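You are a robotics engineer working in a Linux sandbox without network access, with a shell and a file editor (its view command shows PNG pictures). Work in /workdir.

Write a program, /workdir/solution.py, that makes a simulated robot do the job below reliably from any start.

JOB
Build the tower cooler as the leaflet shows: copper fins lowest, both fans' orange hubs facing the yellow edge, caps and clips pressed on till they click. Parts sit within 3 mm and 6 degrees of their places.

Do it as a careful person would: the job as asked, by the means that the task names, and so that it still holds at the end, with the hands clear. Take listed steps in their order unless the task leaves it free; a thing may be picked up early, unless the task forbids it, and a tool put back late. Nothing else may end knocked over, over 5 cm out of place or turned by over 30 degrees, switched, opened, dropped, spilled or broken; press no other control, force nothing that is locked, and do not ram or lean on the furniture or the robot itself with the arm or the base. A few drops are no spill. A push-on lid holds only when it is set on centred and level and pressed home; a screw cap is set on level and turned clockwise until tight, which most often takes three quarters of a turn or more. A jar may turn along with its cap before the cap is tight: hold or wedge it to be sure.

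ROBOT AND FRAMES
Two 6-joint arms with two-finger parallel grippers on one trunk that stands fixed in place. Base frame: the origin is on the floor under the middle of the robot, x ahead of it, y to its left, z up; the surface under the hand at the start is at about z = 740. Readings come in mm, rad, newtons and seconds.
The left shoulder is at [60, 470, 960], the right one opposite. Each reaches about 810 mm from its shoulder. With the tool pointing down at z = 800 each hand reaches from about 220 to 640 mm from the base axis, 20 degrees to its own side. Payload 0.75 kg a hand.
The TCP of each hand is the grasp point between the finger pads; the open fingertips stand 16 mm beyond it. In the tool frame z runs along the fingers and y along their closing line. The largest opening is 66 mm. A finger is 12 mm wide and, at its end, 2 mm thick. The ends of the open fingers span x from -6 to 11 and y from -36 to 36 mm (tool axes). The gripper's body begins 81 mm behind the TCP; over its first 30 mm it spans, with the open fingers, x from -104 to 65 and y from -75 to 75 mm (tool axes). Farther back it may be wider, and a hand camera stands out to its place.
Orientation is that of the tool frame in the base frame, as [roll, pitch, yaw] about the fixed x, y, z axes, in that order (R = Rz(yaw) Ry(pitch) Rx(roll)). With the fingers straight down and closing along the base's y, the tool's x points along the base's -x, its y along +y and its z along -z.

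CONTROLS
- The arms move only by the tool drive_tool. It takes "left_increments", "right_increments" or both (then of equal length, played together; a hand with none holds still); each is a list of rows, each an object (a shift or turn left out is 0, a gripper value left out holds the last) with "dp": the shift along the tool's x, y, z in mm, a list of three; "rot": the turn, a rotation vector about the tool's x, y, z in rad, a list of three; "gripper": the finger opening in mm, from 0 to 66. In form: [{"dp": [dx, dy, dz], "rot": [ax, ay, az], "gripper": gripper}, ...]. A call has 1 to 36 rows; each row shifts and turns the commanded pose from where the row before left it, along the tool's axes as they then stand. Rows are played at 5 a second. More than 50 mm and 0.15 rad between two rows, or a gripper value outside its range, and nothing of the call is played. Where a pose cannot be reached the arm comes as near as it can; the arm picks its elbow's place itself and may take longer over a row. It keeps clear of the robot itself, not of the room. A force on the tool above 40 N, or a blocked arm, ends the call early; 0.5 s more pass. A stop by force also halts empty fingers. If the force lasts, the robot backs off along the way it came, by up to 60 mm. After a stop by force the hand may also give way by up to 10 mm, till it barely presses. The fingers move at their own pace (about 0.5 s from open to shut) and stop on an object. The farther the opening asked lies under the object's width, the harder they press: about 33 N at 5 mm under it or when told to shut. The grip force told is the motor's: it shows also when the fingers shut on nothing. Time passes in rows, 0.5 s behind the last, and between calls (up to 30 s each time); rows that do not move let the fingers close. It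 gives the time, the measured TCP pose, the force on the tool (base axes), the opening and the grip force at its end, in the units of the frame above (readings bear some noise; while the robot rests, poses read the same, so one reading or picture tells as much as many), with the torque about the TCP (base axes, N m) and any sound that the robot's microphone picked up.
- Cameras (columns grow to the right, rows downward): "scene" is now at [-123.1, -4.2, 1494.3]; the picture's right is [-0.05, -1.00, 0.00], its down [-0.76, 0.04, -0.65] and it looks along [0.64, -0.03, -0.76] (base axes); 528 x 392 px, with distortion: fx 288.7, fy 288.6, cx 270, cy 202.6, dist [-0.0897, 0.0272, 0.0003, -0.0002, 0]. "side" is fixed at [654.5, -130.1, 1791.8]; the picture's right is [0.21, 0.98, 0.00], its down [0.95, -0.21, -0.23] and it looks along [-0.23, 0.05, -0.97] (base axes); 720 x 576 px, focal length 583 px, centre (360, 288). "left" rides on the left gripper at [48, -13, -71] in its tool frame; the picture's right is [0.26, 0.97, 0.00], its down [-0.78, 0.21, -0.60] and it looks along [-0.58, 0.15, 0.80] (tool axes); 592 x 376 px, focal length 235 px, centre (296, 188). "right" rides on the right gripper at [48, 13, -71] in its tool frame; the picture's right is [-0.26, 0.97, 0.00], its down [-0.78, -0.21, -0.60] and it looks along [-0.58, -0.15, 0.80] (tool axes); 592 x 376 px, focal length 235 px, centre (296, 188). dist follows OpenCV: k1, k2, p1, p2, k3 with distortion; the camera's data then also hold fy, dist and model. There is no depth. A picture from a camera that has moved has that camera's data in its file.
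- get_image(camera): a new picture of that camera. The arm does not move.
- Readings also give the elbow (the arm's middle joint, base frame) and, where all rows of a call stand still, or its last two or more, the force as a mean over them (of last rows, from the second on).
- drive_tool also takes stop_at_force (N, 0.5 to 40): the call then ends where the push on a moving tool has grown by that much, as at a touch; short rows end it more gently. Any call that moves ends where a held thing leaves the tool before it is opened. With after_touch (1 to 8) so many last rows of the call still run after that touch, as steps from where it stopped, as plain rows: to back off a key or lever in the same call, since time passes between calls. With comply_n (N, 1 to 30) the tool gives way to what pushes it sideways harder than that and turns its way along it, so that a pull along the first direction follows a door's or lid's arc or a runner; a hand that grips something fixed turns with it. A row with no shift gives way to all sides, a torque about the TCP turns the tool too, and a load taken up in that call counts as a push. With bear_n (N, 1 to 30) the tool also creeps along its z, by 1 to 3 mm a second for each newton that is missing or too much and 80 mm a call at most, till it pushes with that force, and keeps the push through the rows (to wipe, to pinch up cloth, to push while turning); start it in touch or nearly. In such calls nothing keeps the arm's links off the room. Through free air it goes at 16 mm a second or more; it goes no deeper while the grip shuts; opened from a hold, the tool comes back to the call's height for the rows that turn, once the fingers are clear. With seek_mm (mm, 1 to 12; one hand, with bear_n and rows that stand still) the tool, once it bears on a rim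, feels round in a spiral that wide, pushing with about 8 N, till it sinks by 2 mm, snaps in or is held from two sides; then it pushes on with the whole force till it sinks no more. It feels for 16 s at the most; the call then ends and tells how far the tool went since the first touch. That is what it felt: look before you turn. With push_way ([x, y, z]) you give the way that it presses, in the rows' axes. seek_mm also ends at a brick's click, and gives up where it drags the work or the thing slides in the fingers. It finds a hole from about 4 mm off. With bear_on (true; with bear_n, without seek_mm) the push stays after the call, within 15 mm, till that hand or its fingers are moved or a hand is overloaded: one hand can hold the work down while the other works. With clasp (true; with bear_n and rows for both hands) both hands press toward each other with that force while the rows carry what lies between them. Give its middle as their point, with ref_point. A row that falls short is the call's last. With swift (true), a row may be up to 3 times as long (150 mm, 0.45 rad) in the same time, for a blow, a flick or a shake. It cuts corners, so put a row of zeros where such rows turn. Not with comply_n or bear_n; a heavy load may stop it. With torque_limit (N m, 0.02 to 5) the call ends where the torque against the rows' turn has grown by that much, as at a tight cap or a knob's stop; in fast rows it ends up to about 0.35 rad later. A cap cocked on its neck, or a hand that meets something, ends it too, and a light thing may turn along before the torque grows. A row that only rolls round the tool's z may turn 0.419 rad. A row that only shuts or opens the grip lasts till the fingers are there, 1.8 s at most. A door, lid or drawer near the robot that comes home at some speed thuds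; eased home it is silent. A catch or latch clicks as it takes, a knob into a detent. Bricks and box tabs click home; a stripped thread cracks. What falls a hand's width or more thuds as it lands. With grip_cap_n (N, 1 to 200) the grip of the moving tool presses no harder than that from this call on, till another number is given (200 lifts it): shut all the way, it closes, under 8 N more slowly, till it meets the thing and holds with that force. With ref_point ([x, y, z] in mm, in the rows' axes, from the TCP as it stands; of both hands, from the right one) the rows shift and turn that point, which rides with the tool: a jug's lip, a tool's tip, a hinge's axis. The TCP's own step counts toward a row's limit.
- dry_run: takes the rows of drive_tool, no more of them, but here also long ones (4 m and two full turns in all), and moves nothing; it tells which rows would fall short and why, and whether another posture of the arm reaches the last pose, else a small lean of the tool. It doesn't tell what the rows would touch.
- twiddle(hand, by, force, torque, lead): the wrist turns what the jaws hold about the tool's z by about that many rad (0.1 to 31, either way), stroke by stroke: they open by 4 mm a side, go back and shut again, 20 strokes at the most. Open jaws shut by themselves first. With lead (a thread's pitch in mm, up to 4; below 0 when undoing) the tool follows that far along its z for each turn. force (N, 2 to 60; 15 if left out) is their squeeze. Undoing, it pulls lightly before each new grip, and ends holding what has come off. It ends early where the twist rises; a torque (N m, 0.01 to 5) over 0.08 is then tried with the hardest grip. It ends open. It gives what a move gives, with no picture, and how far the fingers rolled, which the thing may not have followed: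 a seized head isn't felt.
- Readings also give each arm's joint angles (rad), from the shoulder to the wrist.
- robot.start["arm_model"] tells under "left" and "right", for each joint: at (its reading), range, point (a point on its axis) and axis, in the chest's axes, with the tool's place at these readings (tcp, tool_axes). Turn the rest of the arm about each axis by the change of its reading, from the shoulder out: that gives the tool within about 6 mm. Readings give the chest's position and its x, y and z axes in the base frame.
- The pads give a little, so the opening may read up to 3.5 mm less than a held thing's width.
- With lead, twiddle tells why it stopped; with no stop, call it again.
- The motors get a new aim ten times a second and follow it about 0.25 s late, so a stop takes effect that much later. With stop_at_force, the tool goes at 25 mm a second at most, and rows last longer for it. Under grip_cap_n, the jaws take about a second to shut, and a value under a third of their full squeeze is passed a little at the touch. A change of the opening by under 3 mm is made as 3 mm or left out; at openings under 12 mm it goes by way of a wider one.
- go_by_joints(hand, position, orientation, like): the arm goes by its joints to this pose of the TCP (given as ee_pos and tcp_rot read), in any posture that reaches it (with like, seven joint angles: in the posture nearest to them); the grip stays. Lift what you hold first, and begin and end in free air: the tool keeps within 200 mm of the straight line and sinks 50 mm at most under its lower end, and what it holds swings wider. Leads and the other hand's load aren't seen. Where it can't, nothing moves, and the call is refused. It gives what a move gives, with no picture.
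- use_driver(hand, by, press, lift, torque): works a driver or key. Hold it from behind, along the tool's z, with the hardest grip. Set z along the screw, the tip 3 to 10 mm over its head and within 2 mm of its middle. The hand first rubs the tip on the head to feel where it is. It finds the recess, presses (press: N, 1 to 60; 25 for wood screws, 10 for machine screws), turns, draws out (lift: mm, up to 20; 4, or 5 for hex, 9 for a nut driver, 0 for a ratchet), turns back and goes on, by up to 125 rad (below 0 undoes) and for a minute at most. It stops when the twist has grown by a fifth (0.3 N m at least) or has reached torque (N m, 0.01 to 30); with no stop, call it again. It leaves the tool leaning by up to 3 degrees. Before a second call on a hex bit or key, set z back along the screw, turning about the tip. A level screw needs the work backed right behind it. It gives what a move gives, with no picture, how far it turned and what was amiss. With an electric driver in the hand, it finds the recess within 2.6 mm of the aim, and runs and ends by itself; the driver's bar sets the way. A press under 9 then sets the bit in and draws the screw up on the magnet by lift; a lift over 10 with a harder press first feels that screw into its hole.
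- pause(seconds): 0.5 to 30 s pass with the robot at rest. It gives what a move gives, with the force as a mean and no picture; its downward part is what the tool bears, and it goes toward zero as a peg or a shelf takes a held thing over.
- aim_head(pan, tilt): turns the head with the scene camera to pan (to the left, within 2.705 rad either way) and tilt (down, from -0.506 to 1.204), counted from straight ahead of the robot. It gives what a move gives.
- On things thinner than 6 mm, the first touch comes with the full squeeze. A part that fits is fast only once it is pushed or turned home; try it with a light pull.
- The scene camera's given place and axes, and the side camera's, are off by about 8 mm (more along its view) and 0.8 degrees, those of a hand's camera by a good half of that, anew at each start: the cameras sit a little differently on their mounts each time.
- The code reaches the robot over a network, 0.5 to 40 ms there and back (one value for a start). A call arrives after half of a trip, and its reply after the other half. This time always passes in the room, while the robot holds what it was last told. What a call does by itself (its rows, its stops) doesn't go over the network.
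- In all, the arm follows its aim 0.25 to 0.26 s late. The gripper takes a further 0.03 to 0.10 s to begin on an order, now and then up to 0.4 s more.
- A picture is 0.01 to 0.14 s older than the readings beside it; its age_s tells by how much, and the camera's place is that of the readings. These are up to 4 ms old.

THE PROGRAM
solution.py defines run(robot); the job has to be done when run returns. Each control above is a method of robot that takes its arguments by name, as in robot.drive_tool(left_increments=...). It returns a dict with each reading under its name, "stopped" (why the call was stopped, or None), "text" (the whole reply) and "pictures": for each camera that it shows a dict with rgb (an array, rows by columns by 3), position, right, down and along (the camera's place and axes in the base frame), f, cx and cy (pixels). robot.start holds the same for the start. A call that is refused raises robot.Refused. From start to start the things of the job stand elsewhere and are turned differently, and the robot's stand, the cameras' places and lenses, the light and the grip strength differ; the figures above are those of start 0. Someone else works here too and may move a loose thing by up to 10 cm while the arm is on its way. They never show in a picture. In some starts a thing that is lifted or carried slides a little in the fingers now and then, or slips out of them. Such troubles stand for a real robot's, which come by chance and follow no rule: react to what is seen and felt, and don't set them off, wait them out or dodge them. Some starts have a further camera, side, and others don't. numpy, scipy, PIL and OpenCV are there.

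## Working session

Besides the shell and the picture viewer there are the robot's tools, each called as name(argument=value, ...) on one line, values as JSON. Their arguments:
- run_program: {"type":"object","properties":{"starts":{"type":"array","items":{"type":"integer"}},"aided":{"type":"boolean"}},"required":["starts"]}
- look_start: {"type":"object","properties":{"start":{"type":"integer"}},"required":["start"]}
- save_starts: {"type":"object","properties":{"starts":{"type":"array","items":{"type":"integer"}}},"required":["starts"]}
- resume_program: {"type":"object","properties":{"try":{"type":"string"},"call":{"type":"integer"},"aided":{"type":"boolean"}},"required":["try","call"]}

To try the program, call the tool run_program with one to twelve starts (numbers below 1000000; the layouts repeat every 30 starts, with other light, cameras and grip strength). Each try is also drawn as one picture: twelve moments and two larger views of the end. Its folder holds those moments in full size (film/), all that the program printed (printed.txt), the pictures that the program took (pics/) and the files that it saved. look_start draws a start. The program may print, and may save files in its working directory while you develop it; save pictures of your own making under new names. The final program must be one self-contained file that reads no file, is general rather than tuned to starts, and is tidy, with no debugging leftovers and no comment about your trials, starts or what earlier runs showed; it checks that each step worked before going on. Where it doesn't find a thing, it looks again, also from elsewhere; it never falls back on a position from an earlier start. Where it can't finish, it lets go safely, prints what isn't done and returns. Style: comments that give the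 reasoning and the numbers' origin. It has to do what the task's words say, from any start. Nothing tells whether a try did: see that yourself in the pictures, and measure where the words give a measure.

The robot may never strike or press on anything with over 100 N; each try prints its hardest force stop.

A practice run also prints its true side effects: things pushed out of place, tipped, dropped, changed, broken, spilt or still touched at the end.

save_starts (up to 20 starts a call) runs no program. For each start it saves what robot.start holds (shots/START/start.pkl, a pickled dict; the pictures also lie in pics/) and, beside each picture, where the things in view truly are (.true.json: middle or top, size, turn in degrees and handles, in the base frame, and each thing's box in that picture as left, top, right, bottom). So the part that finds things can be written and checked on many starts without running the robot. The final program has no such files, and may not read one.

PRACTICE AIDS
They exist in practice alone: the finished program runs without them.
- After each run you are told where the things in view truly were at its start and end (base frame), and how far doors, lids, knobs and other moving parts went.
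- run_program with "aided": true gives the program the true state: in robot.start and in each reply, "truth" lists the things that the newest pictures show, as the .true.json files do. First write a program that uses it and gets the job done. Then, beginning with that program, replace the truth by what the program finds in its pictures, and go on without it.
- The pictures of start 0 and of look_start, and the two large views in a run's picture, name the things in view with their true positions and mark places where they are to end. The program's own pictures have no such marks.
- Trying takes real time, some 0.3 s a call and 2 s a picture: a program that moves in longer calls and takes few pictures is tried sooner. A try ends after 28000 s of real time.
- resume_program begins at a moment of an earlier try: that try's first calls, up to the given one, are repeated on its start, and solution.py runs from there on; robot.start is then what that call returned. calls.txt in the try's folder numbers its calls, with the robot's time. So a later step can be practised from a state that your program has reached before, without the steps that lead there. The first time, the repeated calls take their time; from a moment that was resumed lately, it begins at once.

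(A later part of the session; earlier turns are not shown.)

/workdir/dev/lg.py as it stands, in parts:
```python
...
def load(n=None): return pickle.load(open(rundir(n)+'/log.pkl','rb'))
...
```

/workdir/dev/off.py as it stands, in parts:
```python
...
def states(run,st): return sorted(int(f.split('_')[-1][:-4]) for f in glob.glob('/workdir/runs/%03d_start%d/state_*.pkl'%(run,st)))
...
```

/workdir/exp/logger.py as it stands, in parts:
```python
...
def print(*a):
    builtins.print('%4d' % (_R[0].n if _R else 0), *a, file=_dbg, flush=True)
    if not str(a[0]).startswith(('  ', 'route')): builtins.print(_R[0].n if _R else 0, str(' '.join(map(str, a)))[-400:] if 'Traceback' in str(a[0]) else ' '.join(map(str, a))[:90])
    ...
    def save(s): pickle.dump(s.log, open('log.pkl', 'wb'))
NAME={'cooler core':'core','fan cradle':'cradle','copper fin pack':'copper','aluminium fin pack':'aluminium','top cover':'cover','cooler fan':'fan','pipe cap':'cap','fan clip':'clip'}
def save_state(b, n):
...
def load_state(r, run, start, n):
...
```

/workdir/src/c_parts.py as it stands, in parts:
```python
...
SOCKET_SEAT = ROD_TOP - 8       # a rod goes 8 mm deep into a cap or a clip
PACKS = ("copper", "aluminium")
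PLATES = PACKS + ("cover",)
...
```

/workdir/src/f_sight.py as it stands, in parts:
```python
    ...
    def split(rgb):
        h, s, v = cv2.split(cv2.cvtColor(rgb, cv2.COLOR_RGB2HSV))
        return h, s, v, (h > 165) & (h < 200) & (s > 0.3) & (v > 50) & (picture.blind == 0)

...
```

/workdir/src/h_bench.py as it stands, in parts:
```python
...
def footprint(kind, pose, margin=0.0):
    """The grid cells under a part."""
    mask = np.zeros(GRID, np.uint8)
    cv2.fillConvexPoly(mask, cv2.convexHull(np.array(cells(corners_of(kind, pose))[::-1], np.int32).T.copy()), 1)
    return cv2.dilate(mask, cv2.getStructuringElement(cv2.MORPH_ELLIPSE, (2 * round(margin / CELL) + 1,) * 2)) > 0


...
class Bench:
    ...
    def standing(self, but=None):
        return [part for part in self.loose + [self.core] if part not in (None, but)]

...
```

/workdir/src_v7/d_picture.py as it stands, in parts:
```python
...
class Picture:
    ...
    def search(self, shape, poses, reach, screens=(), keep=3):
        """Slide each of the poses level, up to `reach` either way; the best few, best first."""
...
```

```bash
cd /workdir; cat > dev/track.py <<'E'
import pickle,sys,numpy as np
run,st,name=int(sys.argv[1]),int(sys.argv[2]),sys.argv[3]; lo,hi=int(sys.argv[4]),int(sys.argv[5])
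L=pickle.load(open('/workdir/runs/%03d_start%d/log.pkl'%(run,st),'rb')); prev=set()
for e in L:
    t=e['out'].get('truth')
    if not t: continue
    s=[(tuple(int(v) for v in x['centre']),round(x['yaw']),round(x['tilt'])) for x in t if name in x['name']]
    new=[x for x in s if not any(max(abs(a-b) for a,b in zip(x[0],y[0]))<3 and abs(x[2]-y[2])<5 for y in prev)]
    prev|=set(new)
    if new and lo<=e['n']<=hi: print(e['n'],e['name'][:5],new)
E
python3 dev/track.py 51 2 "cooler fan" 570 1400 | head -40; grep -v "examine" runs/051_start2/debug.txt | awk '$1>570' | cut -c1-150 | head -40; cat src/e_arm.py
```

```text
593 drive [((302, -192, 805), -100, 1)]
595 drive [((269, -161, 923), -129, 13)]
596 drive [((517, -605, 50), 18, 84)]
597 drive [((496, -637, 12), 26, 90)]
1020 drive [((549, -283, 801), 92, 1)]
1022 drive [((230, -81, 895), 168, 0)]
1024 drive [((-128, -764, 13), 77, 90)]
 571    load cap 0.9 28 [ 0.69 -0.03  0.86  0.05  0.56 -0.03]
 571    vantage 0.71 [ 0. 25.  0.]
 573    load cap 0.9 28 [-0.03 -0.01 -0.03  0.02  0.03 -0.02]
 573    measure core 0.76 356 [ 0.42  1.32 -0.36  0.21 -0.12  0.04] [0.08 0.14 0.5 ]
 577    hover h 6 miss [-0.4  -0.04  5.28]
 578    sinks to 5.0: 6.6 [-3.48 -0.18 -0.06 -0.02  0.11] False
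 579    stir 6.6 -> 5.1 [-0.26  0.27] [1.9, 4.4, -0.3] False
 580    stir 5.1 -> 1.9 [0.31 0.56] [1.7, 5.2, -0.8] False
 581    push 6 [0.48 0.56 1.47] [-1.1, -1.4, 7.9] 10.8 False
 582    heard: snap
 582    push 9 [0.36 0.77 0.67] [0.4, 2.1, 12.5] 10.8 True
 584   STEP 12 fan
 586    measure fan 0.97 137 [-0.11  0.49  1.49 -0.01 -0.01 -0.18] [0.93 0.5 ]
 588    measure fan 0.99 94 [ 0.03 -0.19 -0.17 -0.01  0.04  0.07] [0.89 0.49]
 592    pick fan right pitch 22 skew 0 miss [ 0.78  0.28 -0.23] width 24.1 25 27.8
 594    load fan 0.98 81 [ 0.47 -0.03  0.88 -0.05 -0.33  0.12]
 594    vantage 1.21 [  92.71 -125.21  -37.49]
 595 DROP fan [ 261. -165.  886.]
 596    heard: thud, thud
 596 Once more, as the fan was let fall.
1013    measure fan 0.95 148 [-0.27  0.27 -0.37  0.12 -0.06  0.05] [0.84 0.62]
1015    measure fan 0.97 238 [-0.03 -0.38  0.04 -0.11 -0.03 -0.1 ] [0.66 0.58]
1019    pick fan right pitch 22 skew 0 miss [-0.45  0.11 -1.26] width 24.1 25 28.0
1021    load fan 0.95 77 [ 0.03  0.56  1.11  0.41 -0.07 -0.08]
1021    vantage 1.21 [  92.88 -124.89  -37.06]
1023    load fan 0.37 74 [-0.23 -0.42 -1.45  0.08 -0.04  1.23]
1023    LOAD fan 0.99 76 [ 0.43 -0.55 -4.33 -0.4  -0.39 -0.07]
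1023    measure core 0.75 364 [-0.02 -0.85  0.54 -0.12 -0.   -0.02] [0.33 0.07 0.5 ]
1024    heard: thud, thud
1029    measure core 0.76 484 [-0.87 -1.18 -0.26 -0.1  -0.18 -0.26] [0.   1.   0.83]
1029    over_seat fan 0.31 279 0 [-1.21 -0.88  3.31 -0.46  1.7   0.22]
1031    measure core 0.78 523 [-0.53 -0.28  0.3  -0.01  0.06  0.11] [0.   0.79 0.58]
1031    over_seat fan 0.39 270 0 [-2.44 -2.8   2.97 -1.63  1.67  0.03]
1033    measure core 0.74 479 [ 0.01  0.06 -0.34 -0.01  0.05  0.17] [0.   1.   0.92]
1033    over_seat fan 0.41 318 7 [-21.36  -2.55   8.02  -1.22  12.87   0.21]
1389 FAIL a fan has been dropped and cannot be found
1396 built 12 cpu 306
# ======================================================================================
# The arms.  Link sizes and joint ranges are those of robot.start["arm_model"].
# ======================================================================================
TABLE = 740.0
CRUISE = TABLE + 140    # hands and loads travel above this: the finished tower is 126 high
WIDEST = 66.0
UPPER_ARM, FOREARM, HAND, ELBOW_BEND = 305.85, 300.0, 199.75, 0.19596
REACH = 598.0           # of the wrist's centre, a little short of the stretched arm
# The robot keeps these points of a hand (x, y, z in the tool frame) at least so far ahead of its
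# trunk, unless they are above it; both from dry runs.
TRUNK_LIMITS, TRUNK_TOP = np.array([(0, 0, 15, 175), (0, 75, -90, 175), (0, -75, -90, 175), (0, 0, -HAND, 210)]), 1040.0
JOINT_AXES = (2, 1, 1, 2, 1, 2)
JOINT_RANGES = np.array([[-2.9, -1.7, 0.1, -2.9, 0.15, -2.9], [2.9, 1.22, 3.0, 2.9, 2.1, 2.9]])
# A joint stands still until its aim is this far ahead of it (measured by coming to the same
# pose from both sides).
PLAY = np.array([3.5, 11.5, 6.0, 2.5, 1.0, 4.5]) * 1e-3

STIFFNESS = np.array([87, 290, 190, 77, 200, 40]) * 1e3     # N mm per rad, from the joints' lag under a known pull


class Trouble(Exception):
    """Something did not go as planned; the step is begun again from what can be seen."""


class Failure(Exception):
    """The job cannot be finished."""


def pose_from(position, axes):
    T = shift(*position)
    T[:3, :3] = Rotation.from_matrix(axes).as_matrix()
    return T


def camera_pose(data):
    return pose_from(data["position"], np.c_[data["right"], data["down"], data["along"]])


def pointing_down(yaw, pitch=0.0):
    """The tool's axes when its camera looks toward `yaw` and its tips swing that way by `pitch`."""
    return turn(z=yaw) @ turn(y=np.pi - pitch)


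def sag(q):
    """How far the joints hang from their aims under the arm's own weight (measured)."""
    return np.array([0, 6 + 15 * np.sin(q[1] + ELBOW_BEND) + 6 * np.sin(q[1] + q[2]), 8.5, 0, -2, 0]) * 1e-3


class Arm:
    """Poses are true ones: `errors` (six joint zeros, a shift of the shoulder and a misfit of the
    hand, all learnt from pictures) stand between them and the joint readings q."""

    def __init__(self, robot, side):
        self.robot, self.side = robot, side
        self.shoulder = np.array([60.0, 470.0 if side == "left" else -470.0, 960.0])
        self.errors = np.zeros(15)
        self.load = None        # the part in the fingers
        self.grasp = None       # that part's pose in the tool frame
        self.held = None        # the pose that was planned
        self.taken = None       # and the one in which it was taken, or was last seen to have slipped to
        self.hold = None        # how it is held
        self.picture = None     # the first picture with it
        self.clicked = False    # whether a click was heard since this was last cleared
        self.read(robot.pause(seconds=0.5))
        self.aim, self.grip = self.q - sag(self.q), self.opening     # what the motors were last told
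        shots = []
        for opening in (WIDEST, 38, 12):
            self.set_grip(opening)
            shots.append((robot.get_image(camera=side)["pictures"][side], self.opening))
        self.told_mount = inv(self.chain(self.q)[-1]) @ camera_pose(shots[-1][0])
        self.mount = camera_mount(shots, self.told_mount)

    def read(self, reply):
        self.reply = reply
        self.clicked |= bool(re.search("heard:.*(snap|click)", reply["text"]))
        axes = Rotation.from_euler("xyz", reply[self.side + "_tcp_rot"]).as_matrix()
        self.q = self.inverse(pose_from(reply[self.side + "_ee_pos"], axes))
        self.opening = reply[self.side + "_gripper_width"]

    # ---- kinematics
    def chain(self, q):
        """The frames of the six joints and of the tool."""
        waist = shift(*self.shoulder) @ turn(z=q[0])
        shoulder = waist @ turn(y=q[1] + ELBOW_BEND)
        elbow = shoulder @ shift(z=UPPER_ARM) @ turn(y=q[2] - ELBOW_BEND)
        forearm = elbow @ turn(z=q[3])
        wrist = forearm @ shift(z=FOREARM) @ turn(y=q[4])
        hand = wrist @ turn(z=q[5])
        return waist, shoulder, elbow, forearm, wrist, hand, hand @ shift(z=HAND)

    def inverse(self, T):
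        w = T[:3, 3] - HAND * T[:3, 2] - self.shoulder
        d, waist, rise = norm(w), np.arctan2(w[1], w[0]), np.arctan2(np.hypot(w[0], w[1]), w[2])
        upper = rise - np.arccos(np.clip((UPPER_ARM ** 2 + d * d - FOREARM ** 2) / (2 * UPPER_ARM * d), -1, 1))
        fore = rise + np.arccos(np.clip((FOREARM ** 2 + d * d - UPPER_ARM ** 2) / (2 * FOREARM * d), -1, 1))
        M = (turn(z=waist) @ turn(y=fore))[:3, :3].T @ T[:3, :3]
        return np.array([waist, upper - ELBOW_BEND, fore - upper + ELBOW_BEND, np.arctan2(M[1, 2], M[0, 2]),
                         np.arccos(np.clip(M[2, 2], -1, 1)), np.arctan2(M[2, 1], -M[2, 0])])

    def pose_at(self, q):
        return shift(*self.errors[6:9]) @ self.chain(q + self.errors[:6])[-1] @ step(self.errors[9:])

    @property
    def pose(self):
        return self.pose_at(self.q)

    def joints_for(self, T):
        return self.inverse(shift(*-self.errors[6:9]) @ T @ inv(step(self.errors[9:]))) - self.errors[:6]

    def stretch(self, T):
        """How far the wrist's centre is from the shoulder at this pose."""
        return norm(T[:3, 3] - HAND * T[:3, 2] - self.shoulder - self.errors[6:9])

    def reaches(self, T, spare=0.0):
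        """`spare` is kept in hand for corrections: mm of reach, and a hundredth as many rad, or less at the shoulder's long lever."""
        x, _, z = carry(T, TRUNK_LIMITS[:, :3]).T
        if self.stretch(T) > REACH - spare or ((x < TRUNK_LIMITS[:, 3] + spare) & (z < TRUNK_TOP)).any():
            return False
        q, margin = self.joints_for(T), spare / np.array([100, 300, 100, 100, 100, 100])
        return bool((q > JOINT_RANGES[0] + margin).all() and (q < JOINT_RANGES[1] - margin).all())

    def drawn_in(self, T):
        """The pose moved level toward the shoulder as far as is needed to reach it."""
        w = T[:3, 3] - HAND * T[:3, 2] - self.shoulder - self.errors[6:9]
        excess = norm(w[:2]) - np.sqrt(max((REACH - 3) ** 2 - w[2] ** 2, 1.0))
        return shift(*-unit(w[:2]) * max(excess, 0.0)) @ T

    def strain(self, q, force):
        """How far the joints' aims must lead for the fingertips to exert this force."""
        frames = self.chain(q)
        tips = carry(frames[-1], TIP)
        return np.array([np.cross(tips - T[:3, 3], force) @ T[:3, k] for T, k in zip(frames, JOINT_AXES)]) / STIFFNESS

    # ---- motion
    def drive(self, aims, grip=None, delay=0, **options):
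        """Send joint aims as rows, and a new opening after `delay` of them.  A call that ends early
        or falls short leaves the aim unknown."""
        T, rows, firsts = self.chain(self.aim)[-1], [], []
        for q in aims:
            firsts.append(len(rows))
            goal, excess = self.chain(q)[-1], np.inf
            while excess > 1:
                d = offset(T, goal)
                excess = max(norm(d[:3]) / 48, norm(d[3:]) / 0.145, 1)
                d = np.r_[(d[:3] / excess).round(1), (d[3:] / excess).round(3)]     # so that rounding cannot add up
                rows.append({"dp": d[:3].tolist(), "rot": d[3:].tolist()})
                T = T @ step(d)
        if grip is not None:
            rows[firsts[delay]]["gripper"] = self.grip = float(grip)
        self.aim = self.inverse(T)
        for i in range(0, len(rows), 36):
            self.read(self.robot.drive_tool(**{self.side + "_increments": rows[i:i + 36]}, **options))
            if self.reply["stopped"] or "out of reach" in self.reply["text"]:
                self.aim = self.q - sag(self.q)
                raise Trouble("the %s arm %s" % (self.side, (self.reply["stopped"] or "fell short").split(";")[0]))
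        if self.load is not None and not self.holds_on():
            raise Trouble("the %s has left the fingers" % self.load.kind)

    def take(self, part, grip, grasp):
        self.load, self.hold, self.held, self.taken, self.grasp = part, grip.hold, grip.held, grasp, grasp

    def holds_on(self):
        return self.opening > 0.6 * self.hold.width - 1

    def follow(self, path, grip=None, free=True, delay=0, press=0.0, **options):
        """Go through these joint readings, pressing down with so many newtons.  A joint that has to move
        or to press is aimed ahead by its play; any other at the middle of it, where friction holds it still."""
        lead, aims = np.zeros(6), []
        for before, q in zip([self.q] + path, path):
            lead, strain = np.clip(lead + (q - before) / 1e-3, -1, 1), self.strain(q, -press * UP)
            aims.append(q - sag(q) + strain + np.clip(np.rint(lead * 0.7) + strain / 0.01, -1, 1) * PLAY)
        self.drive(aims + [aims[-1]] * (len(aims) > 2), grip, delay, **options)
        if free:
            # What is left over in free air shows that the robot's aim isn't quite where we take it to be.
            # Low down, a large miss may as well come from touching something.
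            miss, most = self.q - path[-1], 0.3 if self.lowest(self.pose) > CRUISE - 50 else 0.03
            self.aim = self.aim + np.clip(miss, -most, most) * np.where(np.abs(miss) > 0.03, 0.9, 0.7 * (np.abs(lead) > 0.7))

    def paced(self, corners, pace):
        """Rows along a chain of joint readings, at most `pace` mm and pace / 320 rad each."""
        corners = np.array(corners)
        poses = [self.chain(q)[-1] for q in corners]
        steps = [max(norm(d[:3]), 320 * norm(d[3:]), 1e-6) for d in map(offset, poses, poses[1:])]
        way = np.r_[0, np.cumsum(steps)]
        n = int(np.ceil(way[-1] / pace))
        speed = np.minimum(1, np.minimum(np.arange(n + 2) + 1, n + 2 - np.arange(n + 2)) / 3) if n > 1 else np.ones(1)
        speed = np.insert(speed, len(speed) // 2, np.ones(max(0, int(np.ceil(way[-1] / pace - speed.sum())))))
        marks = np.cumsum(speed) / speed.sum() * way[-1]
        return list(np.array([np.interp(marks, way, column) for column in corners.T]).T)

    def straight(self, A, B):
        """Joint readings along the straight way from A to B."""
        d = offset(A, B)
        n = int(max(norm(d[:3]) / 8, norm(d[3:]) / 0.05)) + 1
        return [self.joints_for(self.drawn_in(A @ step(d * k / n))) if k < n else self.joints_for(B) for k in range(1, n + 1)]

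    def move(self, *poses, pace=25.0, grip=None, free=True, press=0.0, **options):
        """Go in straight lines through these poses."""
        if not self.reaches(poses[-1], -5):
            raise Trouble("the %s arm cannot reach a pose" % self.side)
        corners = [self.q]
        for A, B in zip((self.pose,) + poses, poses):
            corners += self.straight(A, B)
        if np.abs(np.diff(corners, axis=0)).max() > 0.5:
            raise Trouble("the %s wrist would have to flip" % self.side)
        self.follow(self.paced(corners, pace), grip, free and not press, press=press, **options)

    def set_grip(self, opening, **options):
        self.drive([self.aim] * 4, opening, **options)

    def relax(self):
        """Stop pressing on whatever is touched."""
        self.drive([self.q - sag(self.q)] * 2)

    def lowest(self, T):
        """The height of the lowest point of the hand or its load."""
        points = hand_points(self.opening)
        if self.load is not None:
            points = np.vstack([points] + [carry(self.grasp, corners) for _, _, corners in SHAPES[self.load.kind].solids])
        return carry(T, points)[:, 2].min()

    def raised(self, T, floor=CRUISE):
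        return self.drawn_in(shift(z=max(0.0, floor - self.lowest(T))) @ T)

    def travel(self, T, grip=None, floor=CRUISE):
        """Rise, swing over by the joints (which keeps the wrist inside its range), and come down."""
        if not self.reaches(T, -5):
            raise Trouble("the %s arm cannot reach a pose" % self.side)
        here = self.pose
        start, end = self.raised(here, floor), self.raised(T, floor)
        q0, q1 = self.joints_for(start), self.joints_for(end)
        over = [self.joints_for(self.raised(self.pose_at(q0 + (q1 - q0) * t), floor)) for t in np.linspace(0, 1, 13)[1:]]
        corners = [self.q] + self.straight(here, start) + over + self.straight(end, T)
        path = self.paced(corners, 40.0 if self.load is None else 30.0)
        # The fingers move only when they are clear of everything.
        self.follow(path, grip, delay=next((k for k, q in enumerate(path) if self.lowest(self.pose_at(q)) > floor - 15), 0))

    def park(self):
        """Fold up beside the work, where the other arm never comes."""
        rest = shift(270, self.shoulder[1] * 1.1, 960) @ pointing_down(0.0)
        if norm(self.pose[:3, 3] - rest[:3, 3]) > 60:
            self.travel(rest)

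    # ---- looking
    def look(self):
        data = self.robot.get_image(camera=self.side)["pictures"][self.side]
        self.q = self.inverse(camera_pose(data) @ inv(self.told_mount))
        picture = Picture(data, self.pose @ self.mount)
        picture.blind = picture.outline(finger_shape(self.opening), self.pose, 3)
        picture.arm, picture.q = self, self.q
        return picture

    def viewpoint(self, target, distance, yaw=None, pitch=0.0, floor=CRUISE):
        """A pose that shows `target` in the clear band above the fingers, as nearly as wished."""
        outward = np.arctan2(*(np.asarray(target[:2]) - self.shoulder[:2])[::-1])
        ray = self.mount[:3, :3] @ unit([0.0, -0.46, 1.0])
        for more in np.arange(0, 60, 5) * DEG:
            for share in (1.0, 0.6, 0.3, 0.0):
                T = pointing_down(outward + share * wrap((outward if yaw is None else yaw) - outward), pitch + more)
                sight = T[:3, :3] @ ray
                T[:3, 3] = target - distance * sight - T[:3, :3] @ self.mount[:3, 3]
                T[:3, 3] += sight * max(0.0, floor - self.lowest(T)) / sight[2]
                if self.reaches(T, 3):
                    return T
        return None
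```

```bash
cd /workdir; python3 - <<'E'
import sys; sys.path.insert(0,'/workdir/dev')
from off import *
ims=[]
for st in range(10):
    b=load_state(None,51,st,states(51,st)[-1])
    im=np.dstack([b.mat*90,b.mat*130,b.mat*60]).astype(np.uint8)
    for p in b.standing(): im[footprint(p.kind,p.pose)]=(255,255,255) if p.kind!='core' else (0,140,255)
    for x in (200,250,300): im[:,int((x-170)/4)]=(0,0,200)
    im=im.transpose(1,0,2)[::-1,::-1]
    ims.append(cv2.resize(im,None,fx=1.6,fy=1.6,interpolation=cv2.INTER_NEAREST))
ims+= [ims[0]*0]*2
cv2.imwrite('/workdir/v/a.png',np.vstack([np.hstack(ims[i:i+3]) for i in range(0,12,3)]))
E
ls shots/2/pics
```

```text
000_left.json
000_left.png
000_left.true.json
000_right.json
000_right.png
000_right.true.json
000_scene.json
000_scene.png
000_scene.true.json
000_side.json
000_side.png
000_side.true.json
```

View /workdir/v/a.png

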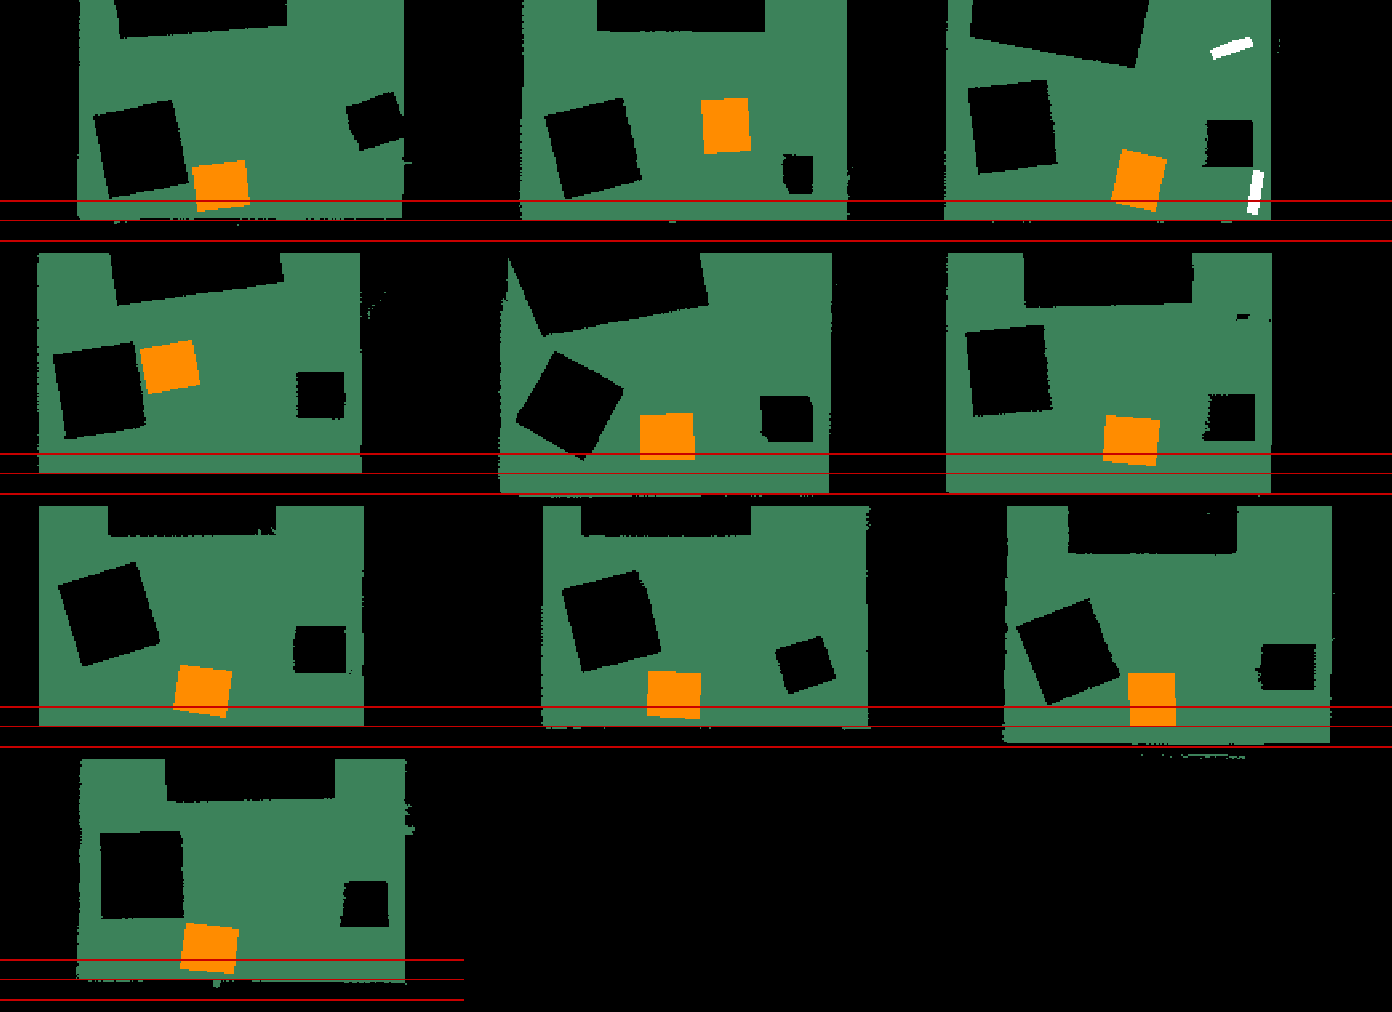

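View /workdir/runs/051_start2/film.png

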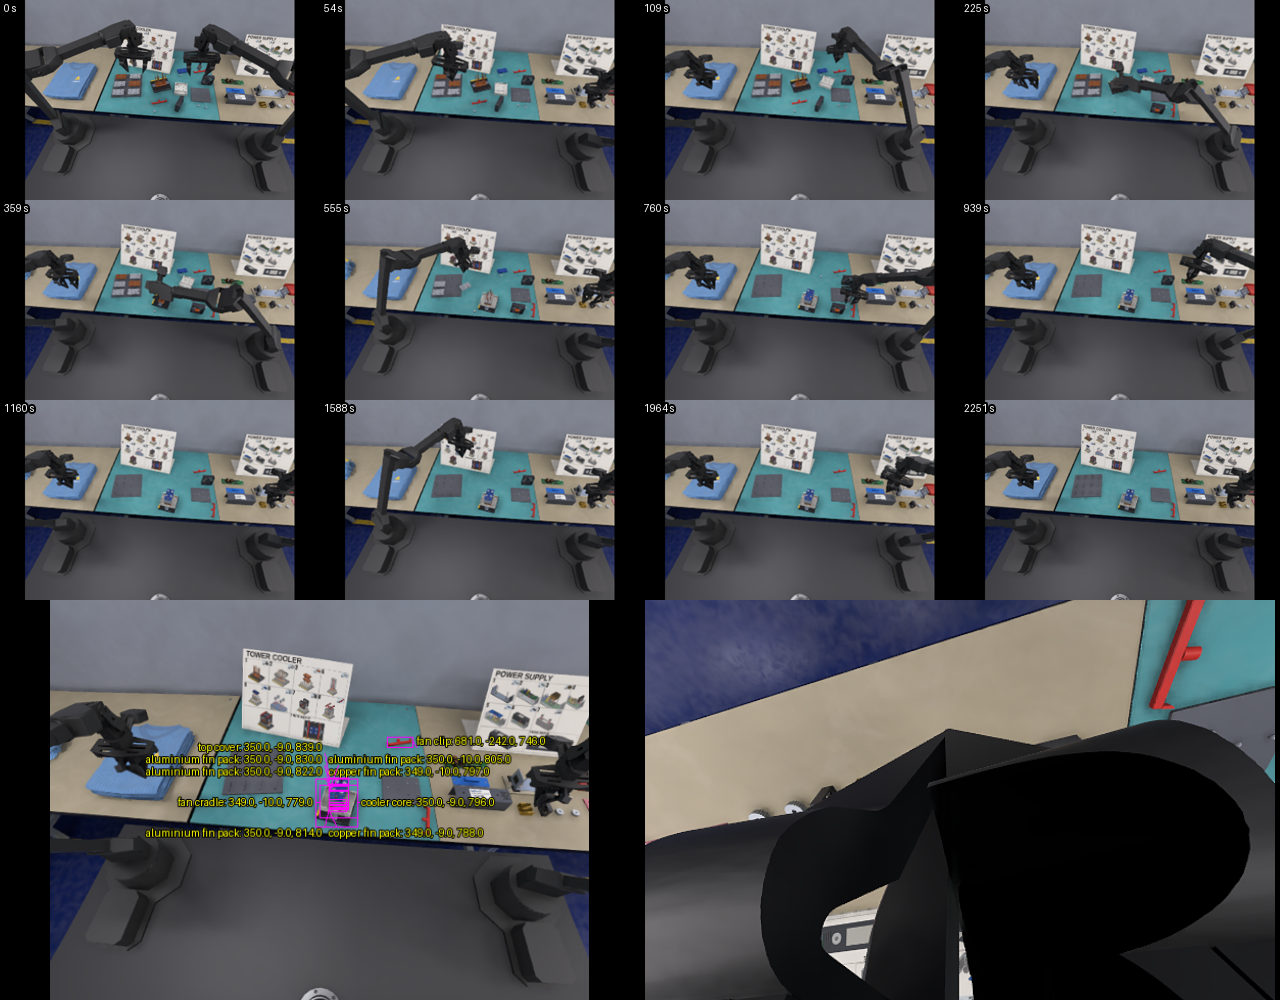

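```bash
cd /workdir; cat dev/drops.py | head -40; cat src/k_site.py
```

```text
"""drops.py RUN...: every loss of a load"""
import sys,re,os; sys.path.insert(0,'/workdir/dev')
from rl import *
for n in map(int,sys.argv[1:]):
  for d in sorted(glob.glob('/workdir/runs/%03d_start*'%n)):
    if not os.path.exists(d+'/log.pkl'): continue
    L=pickle.load(open(d+'/log.pkl','rb')); kind={}; 
    for l in open(d+'/debug.txt'):
        m=re.match(r' *(\d+) +pick (\w+)',l)
        if m: kind[int(m[1])]=m[2]
    for i,e in enumerate(L):
        o=e['out']
        if o.get('stopped') and 'left the tool' in o['stopped']:
            k=max([c for c in kind if c<=e["n"]] or [0]); kind[0]="core"; h='left' if 'left_increments' in e['kw'] else 'right'
            if kind[k]=='core': continue
            p=np.array(o[h+'_ee_pos']); rows=len(e['kw'][h+'_increments'])
            T=[t for f in L[i:i+6] for t in f['out'].get('truth') or [] if kind[k].replace('cap','pipe cap') in t['name'] and ('fan'!=kind[k] or t['name']=='cooler fan')][-4:]
            t=min(T,key=lambda t:np.linalg.norm(np.array(t['centre'][:2])-p[:2])) if T else None
            print(n,d.split('start')[-1],'call',e['n'],kind[k],'+%d'%(e['n']-k),re.search(r'row \d+',o['stopped'])[0],'of',rows,p.round(),'->',t and (t['centre'],t['tilt']))
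# ======================================================================================
# The building site.  The core weighs more than a hand can lift and often stands beyond an
# upright hand's reach, so it is slid.  That takes about 22 N, which these soft arms can give
# only straight toward or away from their shoulders: the way is a zigzag of such legs.
# ======================================================================================
CORE_WEIGHT, FRICTION = 30.0, 0.85      # N, and on the mat; both from pulls with and without a lift
RELAY = 25          # the cost of setting a part down on the way, in degrees of pitch
PULL = 50.0         # the core creeps through the pads, so it is gripped afresh after this far
LEG = 12            # and that of one leg of sliding


def site_cost(arms, place, yaw):
    """What building at this place costs in pitched grips and in passing parts between the hands."""
    def pitches(arm):
        way = place[:2] - arm.shoulder[:2]
        along, across = np.abs(turn(z=-yaw)[:2, :2] @ unit(way)) + 1e-3
        excess = norm(way) - (REACH - 28)
        needed = np.maximum([excess / along, (excess + 35 * across) / along, excess + 21, (excess + 34 * along) / across], 0) / 3.4
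        return np.where(needed > max(GENTLE) - 4, 150, needed * (1, 1, 2, 2))      # plates, fans, caps, clips

    left, right = map(pitches, arms)
    # The packs lie on the left and the rest on the right, but a clip changes hands to be turned upright.
    return (6 * min(left[0], right[0] + RELAY) + np.minimum(right, left + RELAY)[:3] @ (2, 2, 4)
            + 2 * min(left[3], right[3] + RELAY) + max(320 - place[0], 0))


def easiest_lift(way, T):
    """Whatever part of a pull runs along the pads hangs on their friction, and so does a lift; but
    a lift lessens the pull.  Returns the best lift and the friction that is needed then."""
    drag = FRICTION ** 2 * (1 - (way @ T[:3, 1]) ** 2)
    return max(8.0, CORE_WEIGHT * drag / (1 + drag)), CORE_WEIGHT * np.sqrt(drag / (1 + drag))


class Hauler(Handler):
    def route(self):
        """The best legs (arm, place) for the core."""
        core, movable = self.core, [p for p in self.loose if p.kind not in PACKS]
        outline = carry(turn(z=heading(core.pose)), ground_points("core", np.eye(4)))
        room = self.room(but=movable + [core])
        marks = sum(footprint(p.kind, p.pose, 24 if p.kind == "fan" else 16) * (1 << k) for k, p in enumerate(movable)) + np.zeros(GRID, int)
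        least = min(9, room[cells(core.pose[:3, 3] + outline)].min())

        @functools.lru_cache(None)
        def node(x, y):
            under = cells(np.array([x, y, 0]) + outline)
            return room[under].min() >= least, np.bitwise_or.reduce(marks[under]), site_cost(self.arms, np.array([x, y]), heading(core.pose))

        def key(place):
            return tuple((np.rint(place[:2] / 6) * 6).tolist())

        start = core.pose[:3, 3]
        front, cheapest, best = [(0, start, 0, [])], {}, (node(*key(start))[2] - 10, [])
        for _ in range(7):
            following = []
            for spent, place, touched, legs in front:
                for arm in self.arms:
                    way = (place - arm.shoulder) * (1, 1, 0)
                    if norm(way) > 725 or (legs and legs[-1][0] is arm):
                        continue
                    for distances in (np.arange(-10, -260, -10), np.arange(10, min(90, 690 - norm(way)), 10)):
                        swept = touched
                        for distance in distances:
                            there = place + unit(way) * distance
                            free, mark, cost = node(*key(there))
                            swept |= int(mark)
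                            if not free:
                                break
                            total = spent + LEG + abs(distance) / 20 + RELAY * (swept.bit_count() - touched.bit_count())
                            if total < cheapest.get((key(there), arm), np.inf) and total < best[0]:
                                cheapest[key(there), arm] = total
                                following.append((total, there, swept, legs + [(arm, there)]))
                                best = min(best, (total + cost, legs + [(arm, there)]), key=lambda item: item[0])
            front = [item for item in following if item[0] == cheapest[key(item[1]), item[3][-1][0]]]
        print("route %.0f -> %.0f" % (node(*key(start))[2], best[0]), [(a.side[0], p[:2].round()) for a, p in best[1]])
        return best[1]

    def swept(self, legs):
        """The grid cells that the core passes on these legs."""
        swept, places = NOWHERE, [self.core.pose[:3, 3]] + [place for _, place in legs]
        for a, b in zip(places, places[1:]):
            for place in np.linspace(a, b, int(norm(b - a) / 10) + 2):
                swept = swept | footprint("core", shift(*place - places[0]) @ self.core.pose, 12)
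        return swept

    def haul(self, arm, grip, place):
        """Slide the core toward a place on the line through the arm's shoulder."""
        core = self.core
        self.reach_for(arm, core, grip, above=ROD_TOP - 15)
        self.mat |= footprint("core", core.pose, 12)
        T, lead = arm.pose, arm.aim - arm.q
        way = unit((core.pose[:3, 3] - arm.shoulder) * (1, 1, 0))
        distance = np.clip((place - core.pose[:3, 3]) @ way, -PULL, PULL)
        lift = easiest_lift(way, T)[0]
        force = 0.85 * FRICTION * (CORE_WEIGHT - lift) * np.sign(distance) * way + lift * UP
        with contextlib.suppress(Trouble):      # if it slips, it has got some of the way, and the next look tells how far
            arm.drive([arm.q + lead + arm.strain(arm.q, lift * UP)] * 2)
            asked = 0.0
            for _ in range(3):
                gone = (arm.pose - T)[:3, 3] @ way
                if abs(distance - gone) < 3 or abs(asked - gone) > 35 or abs(arm.opening - grip.hold.width) > 4:
                    break
                marks = np.linspace(asked, asked + distance - gone, 9)[1:]
                arm.drive([q + lead + arm.strain(q, force) for q in (arm.joints_for(shift(*way * mark) @ T) for mark in marks)])
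                asked = marks[-1]
        with contextlib.suppress(Trouble):
            arm.drive([arm.q + lead] * 2)       # slacken first, or the hand would spring off
        slid = (arm.pose - T)[:3, 3] * (1, 1, 0)
        print("   hauled", round(distance), slid.round(), "lift %.0f" % lift, "width", arm.opening)
        arm.set_grip(min(grip.opening, arm.opening + grip.hold.spare))
        arm.move(arm.drawn_in(shift(z=ROD_TOP) @ arm.pose), pace=15)
        # If it slipped in the fingers, it has come only part of the way.
        core.pose, picture = shift(*slid) @ core.pose, self.look(arm)
        if not self.measure(picture, core, 15, (-12, -6, 0, 6, 12), least=0.65):
            core.pose = shift(*-slid / 2) @ core.pose
            if not self.measure(picture, core, 15 + norm(slid) / 2, range(-30, 31, 6), least=0.6):
                raise self.lose(core)

    def site_core(self):
        """Clear the way and slide the core, leg by leg, until no further leg would pay."""
        legs = []
        for _ in range(50):
            legs = legs or self.route()
            if not legs:
                break
            (arm, place), swept = legs[0], self.swept(legs)
            blockers = [p for p in self.loose if p.kind not in PACKS and (footprint(p.kind, p.pose) & swept).any()]
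            slide = place - self.core.pose[:3, 3]
            slide, room, options = slide * min(1, PULL / norm(slide)), self.room([self.core]), []
            for cost, grip, near in self.picks(arm, self.core, limit=40):
                T, point = self.core.pose @ grip.tool, carry(self.core.pose, grip.hold.frame[:3, 3])
                passed = [self.in_the_way(shift(*slide * share) @ T, grip.opening, self.core, 6) for share in (0.5, 1)]
                # A pull that misses the middle of the core turns it, and a corner may swing into something.
                after = pushed("core", self.core.pose, point, slide)
                cost += 150 * abs(offset(self.core.pose, after)[5]) + 50 * (room[cells(corners_of("core", after))].min() < 2)
                if can_work(arm, shift(*slide) @ T, 25) and None not in passed:
                    near = set(near).union(*passed) - set(blockers)
                    options.append((cost + 0.06 * easiest_lift(unit(slide), T)[1] ** 2 + 80 * len(near), grip, list(near)))
            if not options:
                print("no grip on the core")
                break
            _, grip, near = min(options, key=lambda option: option[0])
            if blockers + near:
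                self.set_aside((blockers + near)[0], swept)
            else:
                self.haul(arm, grip, place)
                legs = legs[1:] if norm((self.core.pose[:3, 3] - place)[:2]) < 12 else []
        self.sited = True
```

```bash
cd /workdir; cat > dev/drops2.py <<'E'
"""drops2.py RUN...: every natural loss of a load: where released, where it came to rest"""
import sys,re,os,glob,pickle,numpy as np
NAME={'cooler core':'core','fan cradle':'cradle','copper fin pack':'copper','aluminium fin pack':'aluminium','top cover':'cover','cooler fan':'fan','pipe cap':'cap','fan clip':'clip'}
nr=0
for n in map(int,sys.argv[1:]):
  for d in sorted(glob.glob('/workdir/runs/%03d_start*'%n)):
    if not os.path.exists(d+'/log.pkl'): continue
    L=pickle.load(open(d+'/log.pkl','rb')); kind={}; forced={}; nr+=1
    for l in open(d+'/debug.txt'):
        m=re.match(r' *(\d+) +pick (\w+)',l)
        if m: kind[int(m[1])]=m[2]
        m=re.match(r' *(\d+) DROP (\w+)',l)
        if m: forced[int(m[1])+1]=m[2]
    clock={e['n']:e['out'].get('clock') for e in L}
    for i,e in enumerate(L):
        o=e['out']; nat=bool(o.get('stopped') and 'left the tool' in o['stopped'])
        if nat or e['n'] in forced:
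            k=max([c for c in kind if c<=e["n"]] or [0]); kind[0]="core"; h='left' if 'left_increments' in e['kw'] else 'right'
            if kind[k]=='core': continue
            p=np.array(o[h+'_ee_pos'])
            before=[t for f in L[max(0,i-3):i] for t in f['out'].get('truth') or [] if NAME.get(t['name'])==kind[k]]
            T=[t for f in L[i+2:i+4] for t in f['out'].get('truth') or [] if NAME.get(t['name'])==kind[k] and not any(np.abs(np.subtract(t['centre'],u['centre'])).max()<2 for u in before)]
            t=T[-1] if T else None
            dt=(o.get('clock') or 0)-(clock.get(k) or 0)
            print('NAT' if nat else 'for',n,d.split('start')[-1],e['n'],kind[k],'+%d'%(e['n']-k),'%.0fs'%dt,p.round().astype(int).tolist(),'->',t and ([int(v) for v in t['centre']],t['tilt'],int(np.hypot(*(np.array(t['centre'][:2])-p[:2])))))
print(nr,'runs')
E
python3 dev/drops2.py 36 37 38 39 40 41 42 43 44 45 46 48 51 > /tmp/drops.txt; grep -c for /tmp/drops.txt; grep -v "^for" /tmp/drops.txt | cut -c1-120; python3 - <<'E'
import re,collections,numpy as np
D=collections.defaultdict(list)
for l in open('/tmp/drops.txt'):
    m=re.search(r'^for \d+ \d+ \d+ (\w+) .*, (\d+)\)$',l)
    if m: D[m[1]].append(int(m[2]))
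for k,v in D.items(): print(k,sorted(v))
E
```

```text
164
NAT 41 1 99 cap +3 5s [549, -197, 908] -> None
NAT 41 6 269 copper +3 5s [352, 61, 904] -> ([388, 86, 754], 14, 43)
NAT 41 6 524 fan +3 4s [543, -193, 960] -> ([550, -205, 780], 0, 13)
NAT 41 6 810 clip +3 4s [318, -333, 886] -> ([349, -360, 746], 96, 40)
NAT 41 8 372 copper +3 4s [478, 234, 899] -> ([473, 232, 759], 1, 5)
NAT 42 16 206 copper +1 2s [494, 188, 793] -> None
NAT 42 16 447 cap +3 6s [542, -175, 898] -> ([554, -194, 746], 0, 22)
NAT 42 16 515 fan +3 5s [546, -275, 965] -> ([549, -277, 780], 0, 3)
NAT 42 17 674 fan +3 5s [318, -202, 965] -> ([314, -188, 780], 0, 14)
NAT 42 18 116 copper +3 5s [483, 186, 900] -> ([499, 206, 759], 0, 25)
NAT 42 18 152 copper +21 29s [345, -3, 890] -> ([346, -3, 788], 0, 0)
NAT 42 18 166 copper +3 8s [341, 96, 896] -> ([350, 99, 744], 0, 9)
NAT 42 18 735 fan +25 36s [349, -38, 887] -> None
NAT 48 17 232 copper +3 5s [518, 196, 900] -> ([532, 230, 759], 1, 36)
NAT 48 20 209 cradle +3 5s [522, -184, 910] -> None
NAT 48 20 454 cap +3 5s [351, -403, 888] -> ([349, -404, 746], 0, 2)
NAT 48 20 739 fan +31 42s [342, -39, 893] -> None
NAT 48 21 338 aluminium +5 10s [340, -9, 885] -> ([293, -40, 780], 55, 56)
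NAT 48 21 736 cap +3 7s [327, -68, 901] -> ([306, -110, 746], 0, 46)
NAT 51 1 236 copper +1 2s [296, -25, 784] -> ([293, -27, 744], 0, 3)
NAT 51 1 322 aluminium +3 6s [372, 93, 900] -> ([383, 83, 756], 17, 14)
NAT 51 1 786 fan +3 7s [498, -300, 963] -> ([524, -356, 758], 82, 61)
NAT 51 2 87 fan +3 9s [300, -189, 848] -> ([301, -191, 780], 0, 2)
NAT 51 2 1024 fan +5 13s [328, 6, 954] -> ([-129, -766, 12], 90, 896)
NAT 51 4 62 cradle +3 6s [313, -169, 912] -> ([319, -164, 756], 5, 8)
NAT 51 4 866 clip +3 5s [473, -128, 918] -> None
NAT 51 8 465 aluminium +3 7s [291, 63, 887] -> ([282, 57, 744], 0, 10)
NAT 51 8 502 aluminium +3 6s [278, 124, 898] -> ([267, 129, 744], 0, 11)
NAT 51 8 738 fan +3 8s [527, -345, 933] -> ([527, -347, 780], 0, 2)
50 runs
cradle [0, 0, 1, 2, 2, 3, 3, 4, 6, 7, 7, 7, 7, 8, 10, 11, 12, 19, 94]
aluminium [0, 1, 2, 2, 2, 3, 3, 4, 4, 4, 4, 4, 5, 6, 6, 8, 8, 8, 13, 14, 18, 46]
cap [1, 1, 2, 2, 2, 2, 2, 3, 3, 3, 3, 3, 4, 4, 4, 4, 4, 4, 4, 4, 4, 4, 5, 5, 5, 5, 6, 6, 7, 7, 7, 7, 8, 54, 58, 96, 100]
fan [0, 2, 2, 2, 2, 3, 3, 3, 4, 4, 4, 4, 5, 5, 5, 9, 49, 61, 70, 71, 72, 72, 73, 79, 84, 87, 96, 103, 108, 119, 120, 122, 137, 148, 158, 526]
clip [0, 10, 21, 29, 32, 33, 37, 37, 38, 39, 39, 41, 41, 41, 41, 45, 45, 47, 47, 48, 50, 68, 95]
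copper [1, 1, 2, 3, 5, 5, 5, 6, 7, 9, 15, 58]
cover [3, 4, 11, 19]
```

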